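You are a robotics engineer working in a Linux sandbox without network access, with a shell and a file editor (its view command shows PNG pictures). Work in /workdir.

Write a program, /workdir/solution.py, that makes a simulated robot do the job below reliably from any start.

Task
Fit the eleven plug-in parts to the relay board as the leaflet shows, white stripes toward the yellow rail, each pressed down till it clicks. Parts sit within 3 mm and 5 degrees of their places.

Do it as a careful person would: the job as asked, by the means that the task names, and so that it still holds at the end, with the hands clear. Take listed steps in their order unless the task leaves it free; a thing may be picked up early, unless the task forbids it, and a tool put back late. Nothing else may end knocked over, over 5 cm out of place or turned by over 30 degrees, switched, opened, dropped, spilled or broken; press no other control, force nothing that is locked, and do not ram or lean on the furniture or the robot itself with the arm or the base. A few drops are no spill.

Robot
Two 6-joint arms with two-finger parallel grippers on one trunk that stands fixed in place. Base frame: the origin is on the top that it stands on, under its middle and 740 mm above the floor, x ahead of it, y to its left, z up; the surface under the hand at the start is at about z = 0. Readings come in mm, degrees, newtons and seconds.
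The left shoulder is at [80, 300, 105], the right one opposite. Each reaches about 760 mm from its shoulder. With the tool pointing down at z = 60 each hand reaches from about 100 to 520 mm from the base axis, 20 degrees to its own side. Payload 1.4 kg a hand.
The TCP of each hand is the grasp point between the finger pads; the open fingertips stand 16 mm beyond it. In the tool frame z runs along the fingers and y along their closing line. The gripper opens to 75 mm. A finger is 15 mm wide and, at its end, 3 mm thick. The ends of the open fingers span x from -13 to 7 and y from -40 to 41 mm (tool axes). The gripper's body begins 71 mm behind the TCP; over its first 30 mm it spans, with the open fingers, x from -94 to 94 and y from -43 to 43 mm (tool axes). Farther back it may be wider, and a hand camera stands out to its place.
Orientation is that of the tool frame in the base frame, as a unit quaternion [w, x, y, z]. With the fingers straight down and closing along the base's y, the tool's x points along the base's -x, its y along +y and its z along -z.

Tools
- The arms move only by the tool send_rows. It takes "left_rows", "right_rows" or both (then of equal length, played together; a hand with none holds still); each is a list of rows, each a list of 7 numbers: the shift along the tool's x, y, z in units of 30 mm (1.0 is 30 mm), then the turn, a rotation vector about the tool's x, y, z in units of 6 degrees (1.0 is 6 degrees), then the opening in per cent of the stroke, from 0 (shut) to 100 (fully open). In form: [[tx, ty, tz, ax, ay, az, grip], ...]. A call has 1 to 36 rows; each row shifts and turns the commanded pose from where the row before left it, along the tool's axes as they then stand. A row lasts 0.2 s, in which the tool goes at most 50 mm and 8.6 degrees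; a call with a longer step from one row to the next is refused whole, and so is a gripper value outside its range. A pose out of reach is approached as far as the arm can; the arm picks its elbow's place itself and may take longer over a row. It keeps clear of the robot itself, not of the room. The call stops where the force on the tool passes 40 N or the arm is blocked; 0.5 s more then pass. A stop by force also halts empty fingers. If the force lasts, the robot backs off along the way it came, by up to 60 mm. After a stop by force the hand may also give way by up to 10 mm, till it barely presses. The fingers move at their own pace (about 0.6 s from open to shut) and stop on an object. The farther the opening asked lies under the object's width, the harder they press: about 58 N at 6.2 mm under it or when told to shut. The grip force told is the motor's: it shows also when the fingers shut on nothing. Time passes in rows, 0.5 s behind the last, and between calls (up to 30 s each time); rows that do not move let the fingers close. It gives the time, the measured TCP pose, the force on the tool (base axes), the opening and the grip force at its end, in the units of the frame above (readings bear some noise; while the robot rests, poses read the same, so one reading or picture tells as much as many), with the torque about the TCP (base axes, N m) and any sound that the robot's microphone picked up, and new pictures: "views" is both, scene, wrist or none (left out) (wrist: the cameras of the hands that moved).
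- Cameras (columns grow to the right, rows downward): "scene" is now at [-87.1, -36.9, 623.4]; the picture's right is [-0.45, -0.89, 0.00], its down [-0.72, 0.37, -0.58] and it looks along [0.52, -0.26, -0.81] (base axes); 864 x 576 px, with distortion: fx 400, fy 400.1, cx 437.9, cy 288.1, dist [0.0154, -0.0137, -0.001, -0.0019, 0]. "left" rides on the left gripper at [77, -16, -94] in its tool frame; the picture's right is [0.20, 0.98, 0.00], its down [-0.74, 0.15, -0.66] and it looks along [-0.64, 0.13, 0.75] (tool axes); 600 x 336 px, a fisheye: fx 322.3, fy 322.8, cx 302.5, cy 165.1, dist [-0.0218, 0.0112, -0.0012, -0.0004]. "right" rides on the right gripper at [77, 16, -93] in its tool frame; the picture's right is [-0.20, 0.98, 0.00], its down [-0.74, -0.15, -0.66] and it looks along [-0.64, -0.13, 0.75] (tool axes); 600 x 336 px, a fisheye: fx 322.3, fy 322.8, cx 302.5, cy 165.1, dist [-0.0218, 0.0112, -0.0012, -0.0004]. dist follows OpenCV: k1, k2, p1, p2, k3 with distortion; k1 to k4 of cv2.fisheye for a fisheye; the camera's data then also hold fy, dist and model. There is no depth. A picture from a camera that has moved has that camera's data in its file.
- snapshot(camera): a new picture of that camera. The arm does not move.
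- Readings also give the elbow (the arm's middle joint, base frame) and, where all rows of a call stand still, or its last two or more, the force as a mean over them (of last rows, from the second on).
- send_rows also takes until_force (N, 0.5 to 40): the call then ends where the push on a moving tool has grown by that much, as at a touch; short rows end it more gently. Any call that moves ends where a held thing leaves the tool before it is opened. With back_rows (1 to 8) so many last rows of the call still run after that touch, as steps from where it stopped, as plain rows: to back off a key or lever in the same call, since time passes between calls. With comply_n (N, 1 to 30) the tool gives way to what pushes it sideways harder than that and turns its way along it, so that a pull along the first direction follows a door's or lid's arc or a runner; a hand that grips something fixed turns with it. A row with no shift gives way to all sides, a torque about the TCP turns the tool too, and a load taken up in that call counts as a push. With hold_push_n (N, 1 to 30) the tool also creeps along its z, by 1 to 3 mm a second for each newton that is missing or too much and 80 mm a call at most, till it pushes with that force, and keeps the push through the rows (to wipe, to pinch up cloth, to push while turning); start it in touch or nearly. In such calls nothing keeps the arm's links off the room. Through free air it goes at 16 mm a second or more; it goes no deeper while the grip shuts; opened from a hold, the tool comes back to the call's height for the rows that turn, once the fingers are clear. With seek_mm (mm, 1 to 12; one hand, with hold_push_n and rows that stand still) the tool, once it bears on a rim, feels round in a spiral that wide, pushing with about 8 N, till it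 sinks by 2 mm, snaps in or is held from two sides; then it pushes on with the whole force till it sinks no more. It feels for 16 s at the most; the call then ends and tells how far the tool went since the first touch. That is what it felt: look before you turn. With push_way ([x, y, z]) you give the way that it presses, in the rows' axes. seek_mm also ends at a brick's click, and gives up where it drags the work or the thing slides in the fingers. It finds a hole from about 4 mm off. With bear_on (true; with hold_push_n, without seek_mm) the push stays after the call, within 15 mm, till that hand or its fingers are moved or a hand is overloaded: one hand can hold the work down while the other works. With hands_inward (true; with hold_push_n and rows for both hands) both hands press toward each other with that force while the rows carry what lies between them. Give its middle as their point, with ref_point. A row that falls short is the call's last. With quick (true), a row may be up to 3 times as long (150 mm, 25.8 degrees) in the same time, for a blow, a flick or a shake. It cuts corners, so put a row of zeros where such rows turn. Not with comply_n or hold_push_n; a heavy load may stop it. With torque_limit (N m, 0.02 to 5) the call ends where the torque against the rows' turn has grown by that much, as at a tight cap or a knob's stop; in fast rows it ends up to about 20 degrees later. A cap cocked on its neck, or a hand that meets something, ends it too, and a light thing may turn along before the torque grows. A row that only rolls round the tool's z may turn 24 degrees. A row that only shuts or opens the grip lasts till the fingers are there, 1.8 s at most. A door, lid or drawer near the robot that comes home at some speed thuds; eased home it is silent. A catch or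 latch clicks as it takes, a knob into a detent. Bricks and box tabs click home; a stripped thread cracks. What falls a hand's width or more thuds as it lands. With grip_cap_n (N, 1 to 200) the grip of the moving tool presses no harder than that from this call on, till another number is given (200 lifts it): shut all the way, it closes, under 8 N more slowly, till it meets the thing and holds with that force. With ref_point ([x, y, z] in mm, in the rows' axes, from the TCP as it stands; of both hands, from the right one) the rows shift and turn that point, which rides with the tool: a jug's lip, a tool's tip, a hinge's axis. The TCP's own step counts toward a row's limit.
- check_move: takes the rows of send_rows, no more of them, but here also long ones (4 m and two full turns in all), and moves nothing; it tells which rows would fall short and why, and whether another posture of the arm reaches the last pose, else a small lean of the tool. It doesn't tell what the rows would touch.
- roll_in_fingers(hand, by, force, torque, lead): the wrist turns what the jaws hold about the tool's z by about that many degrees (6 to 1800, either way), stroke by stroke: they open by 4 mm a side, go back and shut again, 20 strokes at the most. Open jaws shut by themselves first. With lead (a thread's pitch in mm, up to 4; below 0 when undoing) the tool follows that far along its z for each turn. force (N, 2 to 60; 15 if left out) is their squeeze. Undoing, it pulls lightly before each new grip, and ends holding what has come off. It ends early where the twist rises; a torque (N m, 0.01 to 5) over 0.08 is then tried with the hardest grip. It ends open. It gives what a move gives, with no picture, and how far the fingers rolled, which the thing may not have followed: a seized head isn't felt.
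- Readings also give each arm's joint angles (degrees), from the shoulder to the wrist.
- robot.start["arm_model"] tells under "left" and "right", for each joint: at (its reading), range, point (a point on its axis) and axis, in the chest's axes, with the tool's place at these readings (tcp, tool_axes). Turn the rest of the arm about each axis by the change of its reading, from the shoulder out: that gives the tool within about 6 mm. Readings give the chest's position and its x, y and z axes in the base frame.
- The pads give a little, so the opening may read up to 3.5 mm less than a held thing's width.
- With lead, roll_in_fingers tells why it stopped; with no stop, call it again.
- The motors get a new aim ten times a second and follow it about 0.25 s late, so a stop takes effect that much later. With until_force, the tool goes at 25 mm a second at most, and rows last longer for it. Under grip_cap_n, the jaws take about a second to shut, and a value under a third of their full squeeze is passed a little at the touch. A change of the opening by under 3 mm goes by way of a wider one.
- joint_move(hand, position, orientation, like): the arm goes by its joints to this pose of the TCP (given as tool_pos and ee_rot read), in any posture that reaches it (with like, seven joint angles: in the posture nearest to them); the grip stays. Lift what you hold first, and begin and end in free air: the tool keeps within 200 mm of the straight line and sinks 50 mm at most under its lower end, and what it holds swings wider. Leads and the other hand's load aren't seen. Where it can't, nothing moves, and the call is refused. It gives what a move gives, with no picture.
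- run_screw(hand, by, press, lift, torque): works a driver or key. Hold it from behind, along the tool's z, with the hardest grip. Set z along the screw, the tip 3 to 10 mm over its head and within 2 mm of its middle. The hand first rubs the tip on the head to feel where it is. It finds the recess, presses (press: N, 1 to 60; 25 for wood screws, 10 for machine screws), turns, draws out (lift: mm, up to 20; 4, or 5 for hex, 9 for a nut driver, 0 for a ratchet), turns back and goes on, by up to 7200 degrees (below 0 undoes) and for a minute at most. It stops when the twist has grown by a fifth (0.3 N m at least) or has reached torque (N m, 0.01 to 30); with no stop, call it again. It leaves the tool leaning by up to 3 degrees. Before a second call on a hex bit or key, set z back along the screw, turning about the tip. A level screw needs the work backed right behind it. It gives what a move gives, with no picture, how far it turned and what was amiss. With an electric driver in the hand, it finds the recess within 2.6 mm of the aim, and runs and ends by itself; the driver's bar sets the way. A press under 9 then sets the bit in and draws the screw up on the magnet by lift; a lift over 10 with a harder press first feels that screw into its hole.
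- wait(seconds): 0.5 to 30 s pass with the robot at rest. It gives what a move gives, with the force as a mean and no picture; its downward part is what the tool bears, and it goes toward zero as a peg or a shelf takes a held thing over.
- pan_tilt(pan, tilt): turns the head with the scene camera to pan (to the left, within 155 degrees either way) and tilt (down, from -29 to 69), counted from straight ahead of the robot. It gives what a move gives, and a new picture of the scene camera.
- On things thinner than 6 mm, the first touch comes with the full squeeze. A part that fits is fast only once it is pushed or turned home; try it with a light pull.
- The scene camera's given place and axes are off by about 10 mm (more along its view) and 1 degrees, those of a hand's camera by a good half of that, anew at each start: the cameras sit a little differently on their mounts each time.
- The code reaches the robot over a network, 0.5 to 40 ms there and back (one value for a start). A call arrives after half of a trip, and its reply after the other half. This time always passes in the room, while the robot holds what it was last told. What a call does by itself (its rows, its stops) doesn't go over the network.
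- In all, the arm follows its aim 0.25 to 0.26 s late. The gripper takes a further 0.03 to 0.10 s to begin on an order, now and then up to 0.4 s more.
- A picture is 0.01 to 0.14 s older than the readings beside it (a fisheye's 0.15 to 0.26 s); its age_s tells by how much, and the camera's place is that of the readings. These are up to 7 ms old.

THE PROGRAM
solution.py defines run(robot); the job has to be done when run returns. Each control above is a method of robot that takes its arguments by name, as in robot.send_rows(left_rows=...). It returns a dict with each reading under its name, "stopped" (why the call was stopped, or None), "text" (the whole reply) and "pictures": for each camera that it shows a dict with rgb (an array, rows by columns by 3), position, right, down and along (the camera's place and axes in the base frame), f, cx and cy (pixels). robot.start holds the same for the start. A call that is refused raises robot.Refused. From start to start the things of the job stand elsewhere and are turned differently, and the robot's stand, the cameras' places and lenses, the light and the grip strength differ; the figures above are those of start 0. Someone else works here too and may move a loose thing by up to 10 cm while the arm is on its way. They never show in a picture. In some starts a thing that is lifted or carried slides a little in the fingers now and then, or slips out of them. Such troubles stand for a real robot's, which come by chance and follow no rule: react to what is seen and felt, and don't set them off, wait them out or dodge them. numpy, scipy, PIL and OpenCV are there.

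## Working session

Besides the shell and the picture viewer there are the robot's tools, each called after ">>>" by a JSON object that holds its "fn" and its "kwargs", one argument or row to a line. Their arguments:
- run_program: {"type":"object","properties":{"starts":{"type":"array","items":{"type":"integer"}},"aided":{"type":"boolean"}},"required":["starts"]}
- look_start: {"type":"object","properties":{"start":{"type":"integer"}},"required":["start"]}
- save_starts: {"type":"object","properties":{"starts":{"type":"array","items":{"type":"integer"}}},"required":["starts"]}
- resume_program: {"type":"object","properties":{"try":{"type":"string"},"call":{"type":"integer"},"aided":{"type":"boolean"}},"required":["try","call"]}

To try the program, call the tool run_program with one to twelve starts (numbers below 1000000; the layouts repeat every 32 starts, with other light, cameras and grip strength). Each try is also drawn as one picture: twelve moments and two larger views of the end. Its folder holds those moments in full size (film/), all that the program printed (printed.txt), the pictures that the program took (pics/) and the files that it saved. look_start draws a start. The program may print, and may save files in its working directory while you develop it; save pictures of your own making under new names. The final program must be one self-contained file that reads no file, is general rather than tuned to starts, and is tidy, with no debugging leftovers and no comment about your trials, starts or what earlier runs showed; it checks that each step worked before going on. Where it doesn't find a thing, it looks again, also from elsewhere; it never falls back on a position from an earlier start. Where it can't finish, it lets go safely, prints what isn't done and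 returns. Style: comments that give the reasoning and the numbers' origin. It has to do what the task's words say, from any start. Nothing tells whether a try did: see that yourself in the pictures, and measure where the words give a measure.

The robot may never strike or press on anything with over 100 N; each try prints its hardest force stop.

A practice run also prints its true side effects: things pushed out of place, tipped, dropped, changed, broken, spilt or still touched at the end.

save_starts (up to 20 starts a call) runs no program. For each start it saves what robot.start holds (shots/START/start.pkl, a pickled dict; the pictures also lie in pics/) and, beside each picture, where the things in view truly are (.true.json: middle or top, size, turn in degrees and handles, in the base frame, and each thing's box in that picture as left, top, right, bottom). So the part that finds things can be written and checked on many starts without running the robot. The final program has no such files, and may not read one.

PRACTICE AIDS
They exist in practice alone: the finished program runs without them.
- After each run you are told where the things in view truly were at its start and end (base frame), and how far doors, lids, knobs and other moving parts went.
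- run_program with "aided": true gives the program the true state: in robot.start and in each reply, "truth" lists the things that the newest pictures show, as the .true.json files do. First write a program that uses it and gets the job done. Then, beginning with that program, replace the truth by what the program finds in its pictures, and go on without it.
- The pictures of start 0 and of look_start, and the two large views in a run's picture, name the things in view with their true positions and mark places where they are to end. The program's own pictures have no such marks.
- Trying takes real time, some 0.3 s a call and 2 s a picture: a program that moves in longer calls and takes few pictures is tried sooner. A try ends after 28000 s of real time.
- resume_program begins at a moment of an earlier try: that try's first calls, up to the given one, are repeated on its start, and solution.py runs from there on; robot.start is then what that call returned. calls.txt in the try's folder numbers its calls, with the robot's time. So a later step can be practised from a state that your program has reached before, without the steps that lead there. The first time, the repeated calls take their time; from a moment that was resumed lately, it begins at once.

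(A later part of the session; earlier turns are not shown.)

```bash
cd /workdir; cat src/46_room.py src/60_cell.py
```

```text
# ------------------------------------------------------------------- keeping clear

def finger_spheres(opening):
    """Rows of x, y, z, radius in the tool frame that fill both fingers."""
    sections = np.array(FINGER_SECTIONS[::-1])
    spheres = []
    for z in (FINGERTIP - 1.5, 10, 5, -1, -8, -16, -26, -37, -50, -62):
        back, front, inner, outer = (np.interp(z, sections[:, 0], c) for c in sections.T[1:])
        radius = (outer - inner) / 2
        count = max(3, int((front - back) / (2 * radius + 1)) + 1)
        spheres += [(x, side * (opening + inner + outer) / 2, z, radius) for side in (-1, 1)
                    for x in np.linspace(back + radius, front - radius, count)]
    return np.array(spheres)


def palm_spheres(hand):
    """The gripper's rail plate and motor, and the camera on its rod."""
    side = -1 if hand == "left" else 1
    plate = [(x, y, -79, 10) for x in np.linspace(-84, -4, 5) for y in np.linspace(-35, 35, 5)]
    motor = [(-44, 0, z, 36) for z in (-112, -140, -168)] + [(-84, 0, -100, 18)]
    rod = [(-20 + 100 * s, side * 18 * s, -125 + 12 * s, 8) for s in np.linspace(0.2, 0.9, 5)]
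    return np.array(plate + motor + rod + [(88, side * 18, -107, 19)], float)


def shape_spheres(shape, frame):
    """Points on a part's edges, to stand for it while it is carried."""
    ticks = [np.linspace(a, b, 5) for a, b in zip(shape.low, shape.high)]
    grid = np.array(list(itertools.product(*ticks)))
    rim = grid[((grid == shape.low) | (grid == shape.high)).sum(1) >= 2]
    nearest = np.linalg.norm(rim[:, None] - shape.corners, axis=2).argmin(1)
    points = np.where(shape.distance(rim)[:, None] < 0.5, rim, shape.corners[nearest])
    points = np.unique(apply(frame, points).round(2), axis=0)
    return np.c_[points, np.zeros(len(points))]


def link_spheres(joints):
    """Centres and radii of spheres along the upper arm, the forearm and the wrist."""
    shares = np.array([0.3, 0.5, 0.7, 0.85, 1])[:, None]
    centres = [joints[..., i:i + 1, :] * (1 - shares) + joints[..., i + 1:i + 2, :] * shares
               for i in (1, 2)] + [joints[..., 4:5, :]]
    return np.concatenate(centres, -2), np.array([38] * 4 + [50] + [42] * 5 + [45.0])


class Block:
    """An obstacle: a box, swollen by a radius and by the doubt about its place."""

    def __init__(self, frame, low, high, swell=0.0):
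        self.axes, self.swell = frame[:3, :3], swell
        self.middle = apply(frame, (np.array(low) + high) / 2)
        self.half = (np.array(high) - low) / 2

    def distance(self, points):
        beyond = np.abs((points - self.middle) @ self.axes) - self.half
        outside = np.sqrt((np.maximum(beyond, 0) ** 2).sum(-1))
        return outside + np.minimum(beyond.max(-1), 0) - self.swell


def post(x, y, radius, top):
    return Block(pose(position=(x, y, 0)), (0, 0, -100), (0, 0, top - radius), radius)


def gaps(blocks, centres, radii, most):
    """The gap between each row of spheres and each block; gaps over `most` read as `most`."""
    result = np.full((len(centres), len(blocks)), float(most))
    if len(centres):
        middles = centres.mean(1)
        reach = (np.linalg.norm(centres - middles[:, None], axis=2) + radii).max() + most
        for column, block in enumerate(blocks):
            near = np.flatnonzero(block.distance(middles) < reach)
            if len(near):
                result[near, column] = np.minimum((block.distance(centres[near]) - radii).min(1), most)
    return result


def carried(tools, spheres):
    return spheres[:, :3] @ np.swapaxes(tools[..., :3, :3], -1, -2) + tools[..., None, :3, 3]


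def fold_gaps(arm, postures, opening):
    """How far the hand is from where the robot stops it short of its own upper arm, base and
    base plate. The robot reckons by its readings, and with these thick sizes (from check_move)."""
    tools, joints, _ = chain(arm.hand, arm.readings_for(postures))
    fingers, palm = finger_spheres(opening)[::3], palm_spheres(arm.hand)
    spheres = np.vstack([fingers, palm])
    thickness = np.r_[np.full(len(fingers), 47), np.where(palm[:, 2] > -80, 56, 34)]
    centres, upper = carried(tools, spheres), (joints[:, 2] - joints[:, 1])[:, None]
    offsets = centres - joints[:, None, 1]
    share = np.clip((offsets * upper).sum(-1, keepdims=True) / UPPER_ARM ** 2, 0, 1)
    result = np.linalg.norm(offsets - share * upper, axis=-1) - thickness
    plate = Block(pose(position=BASES[arm.hand]), (-17, -92, 0), (17, 92, 51), 17)
    column = post(*BASES[arm.hand][:2], 55, 158).distance(centres) + 12 * (thickness == 47)
    return (np.minimum(result, np.minimum(plate.distance(centres), column)) - spheres[:, 3]).min(1)


def flat_top(height):
    return Block(np.eye(4), (-3000, -3000, -500), (3000, 3000, height))


class Room:
    """What one arm has to keep clear of."""

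    # The fingertips may come close to things, as they are where the camera is most exact; the
    # rest of the hand and the arm keep this much more distance. Gaps over FAR do not matter.
    PALM_MARGIN, ARM_MARGIN, FAR = 3.0, 10.0, 40.0

    def __init__(self, arm, blocks):
        self.arm, self.blocks = arm, blocks
        self.palm = palm_spheres(arm.hand)

    def gaps(self, postures, opening, load=None, most=FAR):
        """For each posture, the gap to each block; `load` are the spheres of a carried part."""
        tools, joints, _ = self.arm.chain(postures)
        fingers = finger_spheres(opening) if load is None else np.vstack([finger_spheres(opening), load])
        groups = [(carried(tools, fingers), fingers[:, 3]),
                  (carried(tools, self.palm), self.palm[:, 3] + self.PALM_MARGIN)]
        links, radii = link_spheres(joints)
        groups += [(links[:, part], radii[part] + self.ARM_MARGIN) for part in (slice(5), slice(5, None))]
        return np.min([gaps(self.blocks, *group, most) for group in groups], 0)

    def clearance(self, postures, opening, load=None, most=FAR):
        """The smallest gap in each posture; negative also where the robot would refuse it."""
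        result = self.gaps(postures, opening, load, most).min(1, initial=most)
        return np.where(fold_gaps(self.arm, postures, opening) > 2, result, -1) if len(postures) else result

    def route(self, start, goal, opening, load=None, margin=10.0):
        """Postures to swing through from start to goal, or None. A way costs its length, and
        more where it is close to things. Near its ends it may be as tight as the ends are."""
        stations = [start, goal]
        for end in (start, goal):
            drawn_back = np.r_[end[0], -15, 100, 55, 0, end[5]]
            stations += [end + [swing, -lift, 0, 0, 0, 0] for swing, lift in ((0, 5), (0, 12), (0, 25), (-9, 6), (9, 6))]
            stations += [end + [0, -12, 14, 0, 0, 0], end + [0, 0, -15, -10, 0, 0],
                         (end + drawn_back) / 2 - [0, 8, 0, 0, 0, 0], drawn_back, drawn_back * [1, 1, 1, 1, 1, 0]]
        stations = np.array(stations)
        lengths = np.linalg.norm((stations[:, None] - stations) * [1, 1, 1, 0.5, 0.5, 0.3], axis=2) + 4

        def all_gaps(postures):
            # The robot's own sizes include a margin, so next to none is added to them.
            own = 3 * fold_gaps(self.arm, postures, opening) + margin - 3
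            return np.c_[self.gaps(postures, opening, load), np.minimum(own, self.FAR)]

        at_ends, tcps = all_gaps(stations[:2]), self.arm.chain(stations[:2])[0][:, :3, 3]

        @functools.cache
        def cost(i, j):
            postures = np.linspace(stations[i], stations[j], int(lengths[i, j] / 2) + 2)
            found = all_gaps(postures)
            gone = np.linalg.norm(self.arm.chain(postures)[0][:, None, :3, 3] - tcps, axis=2)
            if (found < np.minimum((at_ends - 2.5 + 0.1 * gone[..., None]).min(1), margin)).any():
                return np.inf
            return lengths[i, j] * (1 + 4 * (((1 - found / self.FAR) ** 2).max(1)).mean())

        # A leg is first queued at its length alone, and looked at only when its turn comes.
        queue, done = [(0.0, 0.0, True, [0])], set()
        while queue:
            _, spent, priced, way = heapq.heappop(queue)
            here = way[-1]
            if here in done:
                continue
            if not priced:
                spent += cost(*way[-2:])
                if spent < np.inf:
                    heapq.heappush(queue, (spent + lengths[here, 1] - 4, spent, True, way))
            elif here == 1:
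                return list(stations[way[1:]])
            else:
                done.add(here)
                for station in set(range(len(stations))) - done:
                    if station == 1 or self.arm.spare(stations[station]) > 2:
                        hope = spent + lengths[here, station] + lengths[station, 1] - 4
                        heapq.heappush(queue, (hope, spent, False, way + [station]))
        return None

# --------------------------------------------------------------------- the work place

class Setback(Exception):
    """A step did not work out; the caller may try another way."""


class Missing(Setback):
    """A part is nowhere to be seen."""


def attitude(pitch, tilt, spin):
    """Tool axes at heading 0: fingers pitched outward, tilted sideways, and spun about themselves."""
    return about_y(-pitch) @ about_x(tilt) @ np.diag([-1.0, 1, -1]) @ about_z(spin)


ATTITUDES = np.array([attitude(*angles) for angles in itertools.product(
    range(-30, 76, 15), range(-45, 46, 15), range(-110, 111, 22))])
LEANING = np.array([attitude(pitch, 0, spin) for pitch in (-42, -20, 0, 25, 45) for spin in (-90, 0, 90)])
# Drawn back, the right arm also aside, the arms leave the bench free for the head to see.
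PARKED = {"left": np.array([-10, -25, 110, 55, 0, 0.0]), "right": np.array([-105, -5, 95, 60, 0, 0.0])}
BENCH_GRID = np.stack(np.meshgrid(np.arange(-100, 950, 10.0), np.arange(-1100, 800, 10.0), 0.0,
                                  indexing="ij"), -1)[:, :, 0]


def rod(start, end, radius):
    way = unit(end - start)
    side = unit(np.cross(way, [0.3, 0.9, 0.1]))
    frame = pose(np.array([way, side, np.cross(way, side)]).T, start)
    return Block(frame, (0, 0, 0), (np.linalg.norm(end - start), 0, 0), radius)


def arm_blocks(arm, posture):
    tool, joints, _ = arm.chain(posture)
    return ([post(*arm.base[:2], 48, 165), Block(tool, (-94, -62, -100), (5, 62, 16), 3),
             rod(joints[5], apply(tool, (-44, 0, -100)), 42),
             rod(apply(tool, (-20, 0, -125)), apply(tool, palm_spheres(arm.hand)[-1, :3]), 22)]
            + [rod(joints[i], joints[i + 1], 48) for i in (1, 2, 3)])


class Cell:
    """The robot together with what it has seen of its work place."""

    # No part stands higher than this (a relay is 38 mm tall); the hands travel above it.
    PART_HEIGHT = 40.0

    def __init__(self, robot):
        self.robot = robot
        self.arms = {hand: Arm(robot, hand) for hand in BASES}
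        self.survey = Survey(self.arms)
        self.tints, self.bare = {}, np.zeros(BENCH_GRID.shape[:2], bool)
        self.board = self.leaflet = self.wall = None
        self.clear_now, self.seen_unclearly, self.calibrated = self.bare, False, set()
        self.kitting, self.spots, self.parts, self.fitted = [], [], [], {}

    # ---- pictures

    def develop(self, data, arm=None):
        """A camera's data as a picture with a calibrated pose and balanced colours."""
        picture = Picture(data, arm)
        self.survey.place(picture)
        if self.tints.get(picture.camera) is None:
            # The strip between the arms' bases is bench; the scene camera then shows the rest.
            x, y = BENCH_GRID[..., 0], BENCH_GRID[..., 1]
            bench = self.bare if arm else (x > 85) & (x < 330) & (np.abs(y) < 260)
            self.tints[picture.camera] = picture.bench_tint(BENCH_GRID[bench])
        tint = self.tints[picture.camera]
        picture.balance(log_chroma(BENCH_COLOUR) if tint is None else tint)
        if not arm:
            pixels = picture.project(BENCH_GRID)
            picture.bare = picture.shows(pixels) & (likeness(picture.sample(picture.rgb, pixels), "bench") > 0.5)
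            self.bare |= picture.bare
        return picture

    def snap(self, arm):
        """A picture of a hand's camera. Each sight of the board improves the calibration."""
        arm.come_to_rest()
        picture = self.develop(self.robot.snapshot(camera=arm.hand)["pictures"][arm.hand], arm)
        corners = apply(self.board.pose, BOARD.corners)
        in_view = picture.shows(picture.project(corners)) & ((corners - picture.eye) @ picture.pose[:3, 2] > 0)
        if arm in self.calibrated and not arm.load and in_view.mean() > 0.25:
            fit = Fit([picture], BOARD, self.board.pose, stiffness(5, 1), (10, 7, 4, 2, 2), self.bodies([self.board]))
            if fit.share > 0.5 and fit.matched > 120:
                self.survey.add(picture, fit, self.board)
                self.survey.solve([picture], wary=True)
        return picture

    def overlook(self, point):
        """A picture of the scene camera, turned toward a point on the bench."""
        tilt = np.degrees(np.arctan2(620, np.hypot(*point[:2]) + 85))
        reply = self.robot.pan_tilt(pan=float(heading_of(point)), tilt=float(min(tilt, 68)))
        return self.develop(reply["pictures"]["scene"])

    # ---- obstacles

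    def obstacles(self, arm, without=(), alone=False):
        """Blocks for all that stands on the bench, the wall, and the rest of the robot. `alone`
        takes the other arm to be drawn back by then."""
        board, leaflet, doubt = self.board.pose, self.leaflet.pose, self.leaflet.doubt
        neck = self.survey.stands["scene"][:2]
        blocks = [post(*neck, 56, 60), post(*neck, 32, 700),
                  *(Block(pose(each.stand[:3, :3], each.base), (-38, -102, -50), (38, 102, 20))
                    for each in self.arms.values()),
                  Block(board, (-1500, self.wall, -100), (1500, self.wall + 500, 1500), 12),
                  Block(leaflet @ CARD, (-210, 0, 0), (210, 12, 296), doubt),
                  Block(leaflet, (-210 - doubt, -96.5, -50), (210 + doubt, 96.5 + doubt, 3)),
                  Block(leaflet, (-100, 0, 0), (100, 96.5, 200), doubt)]
        sideways = np.array([1, 1, 0]) * self.board.doubt
        blocks += [Block(board, low - sideways, high + sideways) for low, high in BOARD_LIMITS]
        blocks += [thing.block() for thing in (*self.kitting, *self.parts, *self.fitted.values(), *self.spots)
                   if thing not in without]
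        for other in self.arms.values():
            if other is not arm:
                blocks += arm_blocks(other, PARKED[other.hand] if alone else other.posture)
        return blocks

    def bodies(self, without=()):
        return [thing.body for thing in (self.board, self.leaflet, *self.kitting, *self.parts, *self.fitted.values())
                if thing not in without]

    def ground(self, points):
        """Height of the flat surface under each point: bench, kitting block, plate or PCB."""
        heights = np.zeros(np.shape(points)[:-1])
        slabs = [(self.board.pose, (147, 90), 4), (self.board.pose, (125, 88), PCB_TOP)]
        for frame, half, top in slabs + [(block.pose, (85, 70), 12) for block in self.kitting]:
            local = np.abs((points[..., :2] - frame[:2, 3]) @ frame[:2, :2])
            heights = np.where((local[..., 0] < half[0]) & (local[..., 1] < half[1]), top, heights)
        return heights

    def room(self, arm, without=(), travel=False, alone=False):
        return Room(arm, self.obstacles(arm, without, alone) + [flat_top(self.PART_HEIGHT if travel else 0)])

    def bare_places(self):
        """Free places on the bench where the hands can stand in the most attitudes: one for
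        each arm, and two for both."""
        inner = cv2.erode(self.bare.astype(np.uint8), np.ones((7, 7))) > 0
        points = BENCH_GRID[::3, ::3][inner[::3, ::3]]
        blocks = self.obstacles(None, alone=True)
        free = gaps(blocks, points[:, None] + UP, np.zeros(1), 90).min(1)
        points, free = points[free > 40], free[free > 40]
        scopes = []
        for arm in self.arms.values():
            headings = np.array([about_z(heading_of(point - arm.base)) for point in points])
            tools = np.tile(np.eye(4), (len(points), len(LEANING), 1, 1))
            tools[..., :3, :3] = headings[:, None] @ LEANING
            tools[..., :3, 3] = points[:, None] + 14 * UP - 8 * tools[..., :3, 2]
            costs = hold_costs(self.room(arm, alone=True), tools, 30.0, 5)
            scopes.append((1 / costs).sum(1) * (1 + free / 90))
        places = []
        for scope in (*scopes, *[np.minimum(*scopes) + 0.1 * np.sqrt(np.prod(scopes, 0))] * 2):
            scope = scope * np.all([np.linalg.norm(points - place, axis=1) > 80 for place in places] + [scope > 0], 0)
            if scope.any():
                places.append(points[scope.argmax()])
        return places

    # ---- moving

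    def way_to(self, arm, posture, opening=None, alone=False):
        if arm.spare(posture) < 0:
            return None
        wide = arm.load.width if arm.load else max(arm.opening if opening is None else opening, arm.width)
        room = self.room(arm, travel=True, alone=alone)
        return room.route(arm.posture, posture, wide, arm.load and arm.load.spheres)

    def can_go(self, arm, posture, opening=None):
        return self.way_to(arm, posture, opening, alone=True) is not None

    def go(self, arm, posture, opening=None):
        """Swing to a posture by a free way, and come to rest there."""
        for other in self.arms.values():
            if other is not arm and not other.parked:
                self.park(other)
        arm.parked = False
        for _ in range(3):
            way = self.way_to(arm, posture, opening)
            if way is None:
                raise Setback("no free way")
            arrived = arm.swing(way, opening=opening, rest=1)
            self.check_grip(arm)
            if arrived:
                return
            if arm.reply["stopped"]:
                break
        raise Setback(f"the {arm.hand} arm did not arrive: {arm.reply['stopped']}")

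    def check_grip(self, arm):
        """If the part has left the fingers, it is sought under them."""
        load = arm.load
        if load and (arm.width < min(4, load.width - 5) or "left the" in (arm.reply["stopped"] or "")):
            arm.load = None
            self.spots.append(Spot(load.kind.colour, arm.tool[:3, 3] * [1, 1, 0] + 12 * UP, 500))
            raise Setback(f"the {load.kind.name} has slipped out")

    def park(self, arm):
        way = self.room(arm, travel=True).route(arm.posture, PARKED[arm.hand], STROKE)
        if way is None or not arm.swing(way, opening=STROKE):
            raise Setback(f"the {arm.hand} arm cannot be drawn back")
        arm.parked = True

    def viewpoints(self, arm, point, distances, above=0.2):
        """Free postures in which the camera sees a point `above` (radians) the picture's middle,
        clear of the open fingers. Gives them with the unit vectors from the point to the camera,
        and with a merit for a near and open view."""
        mount = self.survey.mount(arm.hand)
        sight = mount[:3, :3] @ [0, -np.sin(above), np.cos(above)]
        axes = about_z(heading_of(point - arm.base)) @ ATTITUDES
        tools = np.tile(np.eye(4), (len(distances), len(axes), 1, 1))
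        tools[..., :3, :3] = axes
        for row, distance in zip(tools, distances):
            row[:, :3, 3] = point - axes @ (mount[:3, 3] + distance * sight)
        tools = tools.reshape(-1, 4, 4)
        postures, toward = arm.postures_for(tools), -tools[:, :3, :3] @ sight
        ranges = np.repeat(distances, len(axes))
        keep = np.flatnonzero((arm.spare(postures) > 7) & (toward[:, 2] > 0.3))
        # Close to the point the line of sight may graze things; it is less open then.
        blocks = [block for block in self.obstacles(arm, alone=True) if block.distance(point) > 2]
        lines = point + toward[keep, None] * np.linspace(20, 130, 12)[:, None]
        openness = gaps(blocks, lines, np.zeros(12), 15).min(1)
        free = (openness > 0) & (self.room(arm, travel=True, alone=True).clearance(postures[keep], STROKE) > 10)
        keep = keep[free]
        return postures[keep], toward[keep], 4 * openness[free] - 0.4 * ranges[keep]

    # ---- calibration

    def find_fixtures(self, picture):
        """Board, leaflet and wall from a scene picture. False if one of them does not show."""
        # A whole board scores 1.6 to 1.9 and a whole leaflet 1.4 to 1.8.
        if self.board is None:
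            frame, score = find_pattern(picture, BOARD_PATTERN, np.array([350.0, -100]), 400,
                                        np.arange(-180, 180, 7.5))
            if score < 1.0:
                return False
            self.board = Thing("board", BOARD, frame, doubt=15)
        fit = Fit([picture], BOARD, self.board.pose, stiffness(25, 2), (5, 4, 3, 2, 2))
        if fit.share > 0.4:
            self.survey.add(picture, fit, self.board)
            self.survey.solve([picture])
        yaws = heading_of(self.board.pose[:, 0]) + np.arange(-30, 31, 5)
        frame, score = find_pattern(picture, LEAFLET_PATTERN, apply(self.board.pose, (0, 270, 0)), 250, yaws)
        if score > 1.0:
            self.leaflet = Thing("leaflet", LEAFLET, frame, doubt=self.board.doubt + 8)
        if self.leaflet is None:
            return False
        # Where the wall's foot is hidden, take it to be right behind the leaflet.
        behind = apply(inverse(self.board.pose) @ self.leaflet.pose, (0, 96.5, 0))[1]
        self.wall = wall_distance(picture, self.board.pose) or self.wall or behind
        return True

    def sight_fingers(self, picture):
        """The fingers' outline tells how the camera sits on its mount. True if it was found."""
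        fit = fit_fingers(picture)
        if fit.share > 0.4:
            self.survey.add(picture, fit)
            self.survey.solve([picture])
        return fit.share > 0.4

    def sight_board(self, picture):
        """Fit the board in a hand's picture and add that to the survey; None if it fails."""
        others = self.bodies([self.board])
        prior = stiffness(20, 4)
        fit = Fit([picture], BOARD, self.board.pose, prior, (6, 4, 2, 2), others)
        if fit.share < 0.55:
            yaws = heading_of(self.board.pose[:, 0]) + np.arange(-12, 13, 4)
            frame, _ = find_pattern(picture, BOARD_PATTERN, self.board.pose[:3, 3], 70, yaws)
            again = Fit([picture], BOARD, frame, prior, (16, 12, 9, 6, 4, 3, 2, 2), others)
            fit = max(fit, again, key=lambda f: f.matched)
        if fit.share < 0.45 or fit.matched < 60:
            return None
        self.survey.add(picture, fit, self.board)
        self.survey.solve([picture])
        return fit

    def calibrate(self, arm, count):
        """Look at the board in postures that differ as much as they can."""
        postures, toward, merit = self.viewpoints(arm, apply(self.board.pose, (0, 0, PCB_TOP + 10)), (220, 290), 0.1)
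        merit = 100 * toward[:, 2] + merit / 2
        used, seen = np.empty((0, 6)), 0
        while seen < count and len(used) < min(count + 4, len(postures)):
            novelty = np.linalg.norm((postures[:, None] - used) * [2, 1, 1, 1, 1, 0.5], axis=2)
            posture = postures[np.argmax(merit + novelty.min(1, initial=200) * (seen > 0)
                                         - 1000 * (novelty < 15).any(1))]
            used = np.vstack([used, posture])
            self.go(arm, posture, STROKE)
            picture = self.snap(arm)
            if len(used) <= 2:
                self.sight_fingers(picture)
            seen += self.sight_board(picture) is not None
        return seen
```

```bash
cd /workdir; cat src/64_inventory.py src/70_grasp.py src/72_rough.py
```

```text
# ------------------------------------------------------------- keeping track of the parts

class Inventory(Cell):
    """Finds the loose parts, and keeps what is known of them up to date."""

    def on_bench(self, points):
        """Whether points are in front of the wall, near the board, and within an arm's length."""
        x, y, _ = np.moveaxis(apply(inverse(self.board.pose), points), -1, 0)
        reach = np.min([np.linalg.norm(points - arm.base, axis=-1) for arm in self.arms.values()], 0)
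        return (np.abs(x) < 620) & (y > -400) & (y < self.wall - 20) & (reach > 60) & (reach < 830)

    def unhidden(self, picture, point, without=()):
        """Whether a part at this point would show well."""
        if not in_good_view(picture, point, 25 if picture.fisheye else 15):
            return False
        distance, ray = np.linalg.norm(point - picture.eye), unit(point - picture.eye)
        fan = unit(point + 12 * np.vstack([axes_along(ray).T, -axes_along(ray).T]) - picture.eye)
        if (cast(picture.fingers, picture.eye, fan)[1] >= 0).any():
            return False
        line = point - ray * np.arange(20, distance - 100, 15)[:, None]
        arms = [arm for arm in self.arms.values() if arm.hand != picture.camera]
        return (cast(self.bodies(without), picture.eye, ray[None])[0][0] > distance - 15
                and all(block.distance(line).min(initial=99) > 20
                        for arm in arms for block in arm_blocks(arm, arm.posture)))

    def notice(self, picture, held=(), sure=None):
        """Bring the spots and the parts (but for one that is `sure`) up to date where this
        picture shows the bench."""
        if picture.fisheye:
            for thing in (*self.kitting, self.leaflet):
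                self.refit(picture, thing)
        for part in list(self.parts):
            if part is not sure and self.unhidden(picture, part.middle, [part]):
                rings = picture.project(part.middle + np.array([5, 10, 15])[:, None, None] * SIGHT_LINES[::6])
                if loose_likeness(picture.sample(picture.rgb, rings), part.kind.colour).mean() < 0.05:
                    self.parts.remove(part)
        found = [spot for spot in coloured_patches(picture, [*self.bodies(), *held], self.ground)
                 if self.on_bench(spot.middle)]
        # A known part's edge may show beside its model, the more so from far away.
        found = [spot for spot in found if not any(
            part.kind.colour == spot.colour and np.linalg.norm(part.middle - spot.middle) < (16 if picture.fisheye else 35)
            for part in (*self.parts, *self.fitted.values()))]
        self.spots = [old for old in self.spots if not self.unhidden(picture, old.middle) and not any(
            new.colour == old.colour and np.linalg.norm(new.middle - old.middle) < 45 for new in found)]
        for spot in sorted(found, key=lambda spot: -spot.area):
            # A stripe can cut a part's patch in two.
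            if not any(other.colour == spot.colour and np.linalg.norm(other.middle - spot.middle) < 26
                       for other in self.spots):
                self.spots.append(spot)

    def refit(self, picture, thing):
        """Set a kitting block or the leaflet right, as far as a hand's picture shows its edges."""
        if thing.block().distance(picture.eye) > 300:
            return
        if thing.shape is KITTING_BLOCK:
            self.seek_block(picture, thing, 110)
        reaches = (20, 14, 10, 6, 3, 2) if thing.doubt > 4 else (8, 5, 3, 2)
        fit = Fit([picture], thing.shape, thing.pose, thing.prior(thing.doubt, 0.3 * thing.doubt, 1, 0.3),
                  reaches, self.bodies([thing]))
        if fit.share > 0.4 and fit.matched > 15:
            thing.pose = pose(about_z(heading_of(fit.pose[:, 0])), fit.pose[:3, 3] * [1, 1, 0])
            thing.doubt = max(0.5 * thing.doubt, 1.5 if thing.shape is KITTING_BLOCK else 4)

    def seek_block(self, picture, block, reach):
        """Move a kitting block to where the picture clearly suits it better. Gives the score
        there: 1.5 if all of the block shows."""
        place, yaw = block.pose[:2, 3], heading_of(block.pose[:, 0])
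        here = lay_template(picture, BLOCK_PATTERN, place - 9, place + 9, [yaw], 3)[0].max()
        frame, score = find_pattern(picture, BLOCK_PATTERN, place, reach, yaw + np.arange(-90, 90, 7.5))
        if score > max(here + (0.1 if block.doubt > 4 else 0.4), 0.55):
            block.pose, block.doubt = frame, 10
        return score

    def look_round(self):
        """Draw the arms back and look over the whole bench with the head. Gives the kitting
        blocks that did not show well."""
        for arm in self.arms.values():
            if not arm.parked:
                self.park(arm)
        pictures = [self.overlook(apply(self.board.pose, (x, -60, 0))) for x in (0, -300, 300)]
        self.find_fixtures(pictures[0])
        unclear = []
        for side, picture in zip((-1, 1), pictures[1:]):
            self.survey.place(picture)
            beside = self.board.pose @ pose(position=(300 * side, 0, 0))
            known = [block for block in self.kitting if np.linalg.norm(block.middle - beside[:3, 3]) < 300]
            block = known[0] if known else Thing("kitting block", KITTING_BLOCK, beside, doubt=10)
            score = self.seek_block(picture, block, 200)
            if score > 0.4 and not known:
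                self.kitting.append(block)
            if 0.4 < score < 1.35 and block.doubt > 4:
                unclear.append(block)
        self.clear_now = np.any([picture.bare for picture in pictures], 0)
        for picture in pictures:
            self.notice(picture)
        return unclear

    def look_down(self, arm, point):
        """Take note of what a hand's camera sees round a point, from as steeply as it can."""
        postures, toward, merit = self.viewpoints(arm, point + 12 * UP, (220, 280), 0.2)
        for choice in np.argsort(-150 * toward[:, 2] - merit)[:5]:
            if self.can_go(arm, postures[choice], STROKE):
                self.go(arm, postures[choice], STROKE)
                picture = self.snap(arm)
                self.notice(picture)
                return picture
        return None

    def nearest_arm(self, point):
        """The right arm, which has the board, takes all that it reaches as well as the left."""
        return min(self.arms.values(), key=lambda arm: np.linalg.norm(point - arm.base)
                   + (0 if arm is self.fitter else 90))

    @property
    def fitter(self):
        return min(self.arms.values(), key=lambda arm: np.linalg.norm(self.board.middle - arm.base))

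    def inspect(self, spot, arm=None):
        """Look at a spot from two sides or more, till it is clear what lies there, and how."""
        arm, point = arm or self.nearest_arm(spot.middle), spot.middle
        kinds = [kind for kind in KINDS.values() if kind.colour == spot.colour]
        pictures, tried, best = [], np.empty((0, 3)), None
        for _ in range(6):
            postures, toward, merit = self.viewpoints(arm, point, (150, 185, 230), 0.25)
            if not len(postures):
                break
            novelty = np.linalg.norm(toward[:, None] - tried, axis=2).min(1, initial=2)
            merit += 70 * np.minimum(novelty, 1.1) - 60 * np.abs(toward[:, 2] - (0.75 if pictures else 0.95))
            if best and best.kind.striped and best.stripe < 25:
                merit += 80 * toward @ best.pose[:3, 2]
            order = np.argsort(0.1 * np.abs(postures - arm.posture).max(1) - merit)[:8]
            choice = next((index for index in order if self.can_go(arm, postures[index], STROKE)), None)
            if choice is None:
                break
            tried = np.vstack([tried, toward[choice]])
            self.go(arm, postures[choice], STROKE)
            picture = self.snap(arm)
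            self.notice(picture)
            near = [other.middle for other in self.spots
                    if other.colour == spot.colour and np.linalg.norm(other.middle - point) < 125]
            if near:
                seen_at = min(near, key=lambda middle: np.linalg.norm(middle - point))
                if np.linalg.norm(seen_at - point) > 30:
                    # It is not where it was, so the earlier pictures no longer hold.
                    pictures, tried, best = [], tried[:0], None
                point = point if best else seen_at
            elif len(tried) > 1 and not (best and best.filled > 0.5):
                break
            if not in_good_view(picture, point, 35):
                continue
            pictures = pictures[-2:] + [picture]
            guesses = locate(kinds, pictures, point, self.bodies(), self.ground)
            best = guesses[0] if guesses else None
            if best and best.filled > 0.5:
                point = best.middle
            if best and len(pictures) > 1 and is_clear(guesses, len(tried)):
                return self.enter(best, pictures)
        self.seen_unclearly = not len(tried) or bool(best and best.filled > 0.5)
        self.forget_spots(spot.colour, point)
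        return None

    def forget_spots(self, colour, point):
        self.spots = [spot for spot in self.spots
                      if spot.colour != colour or np.linalg.norm(spot.middle - point) > 28]

    def enter(self, guess, pictures):
        """Take a part into the list. It also serves the survey as a landmark."""
        part = Thing(guess.kind, guess.kind.shape, guess.start if guess.resting else guess.pose, guess.resting, 1.0)
        part.pose = guess.pose
        for picture in pictures:
            fit = Fit([picture], part.shape, part.pose, stiffness(3, 2), (6, 4, 3, 2, 2), self.bodies())
            if fit.share > 0.5:
                self.survey.add(picture, fit, part)
        self.survey.solve(pictures)
        self.parts.append(part)
        self.forget_spots(guess.kind.colour, part.middle)
        self.notice(pictures[-1])
        return part


def is_clear(guesses, looks):
    """Whether the best guess fits well, shows its stripe, and has no rival. After more looks
    less is asked, as a part in a corner never shows whole."""
    best, patience = guesses[0], 0.06 * max(looks - 2, 0)

    def differs(guess):
        angle = angle_of(inverse(best.pose) @ guess.pose)
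        if not best.kind.striped:
            angle = min(angle, angle_of(about_z(180) @ (inverse(best.pose) @ guess.pose)[:3, :3]))
        return guess.kind is not best.kind or angle > 20

    rival = max([guess.merit for guess in guesses if differs(guess)], default=0)
    return (best.filled > 0.72 - patience and best.fit.share > 0.5 - patience
            and rival < (0.94 + patience / 3) * best.merit
            and (best.stripe > 25 or not best.kind.striped or looks > 3))

# ---------------------------------------------------------------------- choosing a grasp

# How far the fingers lean from a part's upright, about their closing line.
LEANS = np.r_[np.arange(-180, -60, 15), np.arange(-60, 61, 5), np.arange(75, 180, 15)]


def sides_of(kind):
    """The pairs of faces that the fingers can close on: heading of the faces, their middle, the
    width across them, their length, and their lowest and highest z."""
    solids = [points for material, points in kind.shape.solids if material == kind.colour]
    body = solids[0] if kind.striped else np.vstack(solids)
    (wide, deep, _), heights = np.ptp(body, axis=0), (body[:, 2].min(), body[:, 2].max())
    sides = [(heading, np.zeros(3), *((wide, deep) if heading % 180 else (deep, wide)), heights)
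             for heading in (0, 90, 180, 270)]
    if kind.name == "buzzer":
        # Its can is round: the pads meet it along a line, from any side.
        can = solids[1]
        sides += [(heading, can.mean(0) * [1, 1, 0], np.ptp(can[:, 0]), 8, (heights[1], can[:, 2].max()))
                  for heading in range(0, 360, 30)]
    return sides


class Grasps:
    """All grasps on a kind of part: the tool's poses in the part's frame, the widths held, and
    costs that rise as the pads get less to hold. `seating` ones stay above a socket's rim."""

    def __init__(self, kind):
        rim = next(seat_of(name, kind)[1] for step in STEPS for name in step if step[name] == kind.name)
        entries = [entry for side in sides_of(kind) for lean in LEANS.tolist() for entry in self.on_side(side, lean, rim)]
        self.frames, self.widths, self.costs, self.seating = (np.array(column) for column in zip(*entries))

    @staticmethod
    def on_side(side, lean, rim):
        """For one lean, the best place of the fingertips under each set of limits."""
        heading, middle, width, length, (bottom, top) = side
        on_can = middle.any()
        if on_can and (abs(lean) > 50 or lean % 10):
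            return
        axes = about_y(lean) @ np.diag([-1.0, 1, -1])
        face, tips = (np.array(list(itertools.product(np.arange(-half, half + 0.1, step), [0], heights)))
                      for half, step, heights in ((length / 2 - 0.5, 1.0, np.arange(bottom + 0.5, top, 1.0)),
                                                  (length / 2 // 1 + 3, 1.0, np.arange(bottom - 2, top, 0.75))))
        x, _, z = np.moveaxis((face - tips[:, None]) @ axes, -1, 0)
        # The pad is 14 mm wide and is counted from 1 to 26 mm behind the fingertip.
        covered = (x > -8) & (x < 6) & (z < -1) & (z > -26)
        area = covered.sum(1)
        merit = np.minimum(area, 240) + 0.1 * area - 14 * np.abs(covered @ face[:, 0]) / np.maximum(area, 1)
        outline = tips[:, None] + np.array([(5.6, 0, 0), (-6.6, 0, 0), (-29.6, 0, -29)]) @ axes.T
        lowest, farthest = outline[..., 2].min(1), (-np.sign(lean) * outline[..., 0]).max(1)
        above_rim = lowest > max(rim + 1.5, bottom + 1 if on_can else 0)
        standing, lying = lowest > 2, farthest < length / 2 - (0.5 if length < 10 else 2)
        shallow = np.where(covered, z, 0).min(1) > -10
        limits = [above_rim] * (abs(lean) <= 60) + [standing & shallow] * (abs(lean) <= 60 and lean % 10 == 0)
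        if abs(lean) >= 30 and not on_can:
            limits += [above_rim & lying] * (abs(lean) <= 60) + [lying] * (lean % 15 == 0)
        for best in {np.argmax(np.where(limit, merit, -999)) for limit in limits}:
            if area[best] >= 36 and merit[best] > 10:
                frame = pose(about_z(heading), middle) @ pose(axes, tips[best] - FINGERTIP * axes[:, 2])
                yield frame, width, 12 / np.sqrt(area[best]), above_rim[best] and abs(lean) <= 60


def hold_costs(room, tools, widths, play, steepest=0.3):
    """For tool poses of any array shape, the cost of holding a part there with the fingers
    `play` mm off each side; infinite where the arm cannot get there or something is in the way."""
    arm = room.arm
    postures = arm.postures_for(tools)
    spare = arm.spare(postures)
    costs = np.full(spare.shape, np.inf)
    possible = (spare > 3) & (tools[..., 2, 2] < -steepest)
    possible[possible] = (carried(tools[possible], room.palm)[..., 2] - room.palm[:, 3]).min(1) > room.PALM_MARGIN
    widths = np.broadcast_to(widths, spare.shape)
    for width in np.unique(widths[possible]):
        chosen = possible & (widths == width)
        found = room.gaps(postures[chosen], width + 2 * play, most=12)
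        own = fold_gaps(arm, postures[chosen], width + 2 * play)
        # The last block is the bench, which the fingertips may graze.
        gap = np.minimum(found[:, :-1].min(1), own - 1)
        costs[chosen] = np.where((gap > 0.2) & (found[:, -1] > 0.1), 2.5 / (np.maximum(gap, 0) + 1), np.inf)
    # The arm is surer with its joints off their ends and its fingers near upright.
    return costs + 0.08 * np.maximum(15 - spare, 0) + 1.5 * (1 + tools[..., 2, 2])


grasps_on = functools.cache(Grasps)


def way_out(room, tool, opening, load=None, distance=40):
    """The end of the freest straight way from a tool pose, or None. Empty fingers leave a part
    sideways to their closing line; a load goes straight up where the arm can do that."""
    back, up = -tool[:3, 2], UP if load else unit(UP - tool[:3, 1] * tool[2, 1])
    found = []
    for rank, way in enumerate((up, unit(up + back), back)):
        line = np.array([shifted(tool, step * way) for step in np.linspace(0, distance, 9)])
        postures = room.arm.postures_for(line)
        free = room.clearance(postures, opening, load and load.spheres, most=4)
        if room.arm.spare(postures).min() > 1.5 and free[1:].min() > min(free[0], 1) - 0.5:
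            found.append((free[1:].mean() - rank * (1 if load else 0.1), rank, line[-1]))
    return max(found)[2] if found else None


def squared_up(in_tool, grasp):
    """Closing, the pads turn a part's faces square to them and bring it to their middle."""
    across, point = in_tool[:3, :3] @ grasp[:3, 1], apply(in_tool @ grasp, (0, 0, 8))
    return twisted(in_tool, np.r_[0, -point[1], 0, rotvec_of(turn_between(across, [0, 1, 0]))], point)


class Load:
    """A part in a hand: its pose in the tool frame, and the width at which it is held."""

    def __init__(self, kind, in_tool, width):
        self.kind, self.in_tool, self.width = kind, in_tool, width

    @property
    def spheres(self):
        return shape_spheres(self.kind.shape, self.in_tool)

    def body(self, tool):
        return self.kind.shape, tool @ self.in_tool

# ---------------------------------------------------------------- parts that lie awkwardly

FINE_ATTITUDES = np.array([attitude(*angles) for angles in itertools.product(
    np.arange(-45, 83, 7.5), range(-45, 46, 15), range(-110, 111, 10))])


def grid_in(low, high, step):
    ticks = [np.linspace(a, b, int(np.ceil((b - a) / step)) + 1) for a, b in zip(low, high)]
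    return np.array(list(itertools.product(*ticks)))


def rough_grasps(room, part):
    """Grasps that are only good for fetching a part: on any two opposite faces, and up to 35
    degrees askew. Gives (cost, tool pose, room that the part needs between the fingers)."""
    arm, shape, kind = room.arm, part.shape, part.kind
    body = np.vstack([points for material, points in shape.solids if material == kind.colour])
    bulk = grid_in(shape.low, shape.high, 3)
    bulk = np.vstack([bulk[shape.distance(bulk) < 0.5], shape.hull])
    steps = np.array(list(itertools.product(np.arange(-14, 14.1, 2), [0], np.arange(-16, 13, 1.5))))
    tools, widths, costs = [], [], []
    for axes in about_z(heading_of(part.middle - arm.base)) @ FINE_ATTITUDES:
        closing = np.abs(axes[:, 1] @ part.pose[:3, :3])
        across = closing.argmax()
        tool = pose(axes, part.middle - FINGERTIP * axes[:, 2])
        if closing[across] < 0.81 or arm.spare(arm.postures_for(shifted(tool, -14 * axes[:, 2]))) < 0:
            continue
        to_tool, covered = inverse(tool) @ part.pose, []
        for end in (shape.low, shape.high):
            low, high = np.where(np.arange(3) == across, end, [body.min(0) + 1, body.max(0) - 1])
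            x, _, z = np.moveaxis(apply(to_tool, grid_in(low, high, 2)) - steps[:, None], -1, 0)
            covered.append(4 * ((np.abs(x + 0.6) < 6) & (z < FINGERTIP - 1.5) & (z > -10)).sum(1))
        area = np.minimum(*covered)
        x, y, z = np.moveaxis(apply(to_tool, bulk) - steps[area > 18, None], -1, 0)
        passed = (z < FINGERTIP + 1) & (x < 8) & (x > -9 - 0.85 * np.maximum(14 - z, 0))
        near, far = np.where(passed, y, 99).min(1), np.where(passed, y, -99).max(1)
        places = steps[area > 18] + np.outer((near + far) / 2, [0, 1, 0])
        tools += [shifted(tool, axes @ place) for place in places]
        widths += list(2 * np.ceil((far - near) / 2))
        costs += list(16 / np.sqrt(area[area > 18]) + 12 * (1 - closing[across]) + (across == 2))
    if not tools:
        return []
    tools, widths, costs = np.array(tools), np.array(widths), np.array(costs)
    tips = np.array([carried(tools, np.array([(x, 0, FINGERTIP)]))[:, 0, 2] for x in (-6.6, 5.4)]).min(0)
    keep = np.flatnonzero((tips - np.abs(tools[:, 2, 1]) * (widths / 2 + 4) > 0.5) & (widths < STROKE - 8)
                          & (arm.spare(arm.postures_for(tools)) > 3))
    keep = np.random.default_rng(0).permutation(keep)[:15000]
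    costs = costs[keep] + hold_costs(room, tools[keep], widths[keep], 1.5)
    return [(costs[i], tools[keep[i]], widths[keep[i]]) for i in np.argsort(costs)[:300] if costs[i] < np.inf]


def drag_shifts(room, part):
    """Shifts along the bench that a part has room for, the most useful first: away from what
    stands around it, and to between 230 and 600 mm from the arm's base."""
    outline = shape_spheres(part.shape, shifted(part.pose, 1.5 * UP))[:, :3]
    blocks = [block for block in room.blocks[:-1] if block.distance(part.middle * [1, 1, 0] + outline[:, 2].min() * UP)
              > 1.6 or block.distance(part.middle) < 0]
    found = []
    for heading, length in itertools.product(range(0, 360, 15), (30, 45, 65)):
        shift = length * about_z(heading)[:, 0]
        free = gaps(blocks, outline + np.linspace(0, 1, 8)[:, None, None] * shift, 0, 20).min(1)
        reach = np.linalg.norm((part.middle + shift - room.arm.base)[:2])
        if free[1:].min() > min(free[0], 2) - 0.2:
            found.append((free[-1] - 0.6 * max(reach - 600, 230 - reach, 0) - 0.05 * length, heading, length, shift))
    return [entry[-1] for entry in sorted(found, reverse=True)]


def drag_touches(room, part, shift):
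    """Tool poses in which the shut fingertips bear on a part's top and can make the shift."""
    arm, eye = room.arm, part.middle + 900 * UP
    rays = unit(part.middle + grid_in((-24, -24, 0), (24, 24, 0), 2) - eye)
    depth, body, _, normal = cast([part.body], eye, rays)
    points = eye + rays * depth[:, None]
    on_top = (body == 0) & (normal[:, 2] > 0.7)
    on_top &= points[:, 2] > points[on_top, 2].max(initial=0) - (4 if part.resting else 12)
    inset = cv2.distanceTransform(on_top.reshape(25, 25).astype(np.uint8), cv2.DIST_L2, 3).ravel() * 2
    points, inset = points[inset > 3], inset[inset > 3]
    # Pressed behind its middle, a part is less ready to tip; but the tips must stay on it.
    offsets = (points - part.middle) @ about_z(heading_of(shift))
    merit = np.minimum(inset, 6) - 0.1 * np.abs(offsets[:, 0] + 5) - 0.5 * np.abs(offsets[:, 1])
    points, merit = points[merit > merit.max(initial=-99) - 5], merit[merit > merit.max(initial=-99) - 5]
    axes = about_z(heading_of(part.middle - arm.base)) @ FINE_ATTITUDES
    axes = axes[(axes[:, 2, 0] < 0.15 - 0.9 * axes[:, 2, 2]) & (axes[:, 2, 0] > -0.9)]
    corners = axes @ np.array([(x, y, FINGERTIP - 1) for x in (-6.6, 5.4) for y in (-2.9, 2.9)]).T
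    weights = np.exp(-corners[:, 2:] / 0.7)
    tools = np.tile(np.eye(4), (len(points), len(axes), 1, 1))
    tools[..., :3, :3] = axes
    tools[..., :3, 3] = points[:, None] - (corners * weights).sum(2) / weights.sum(2)
    costs = np.repeat(-0.3 * merit, len(axes))
    tools = tools.reshape(-1, 4, 4)
    keep = np.flatnonzero(arm.spare(arm.postures_for(tools)) > 3)
    keep = np.random.default_rng(0).permutation(keep)[:4000]
    tools, costs = tools[keep], costs[keep]
    # The hand follows the part down if that gives way.
    for move in (0 * UP, shift / 2 - 3 * UP, shift - 5 * UP):
        costs = costs + hold_costs(room, pose(position=move) @ tools, 0.0, 0, steepest=0.1) / 3
    return [tools[i] for i in np.argsort(costs)[:40] if costs[i] < np.inf]
```

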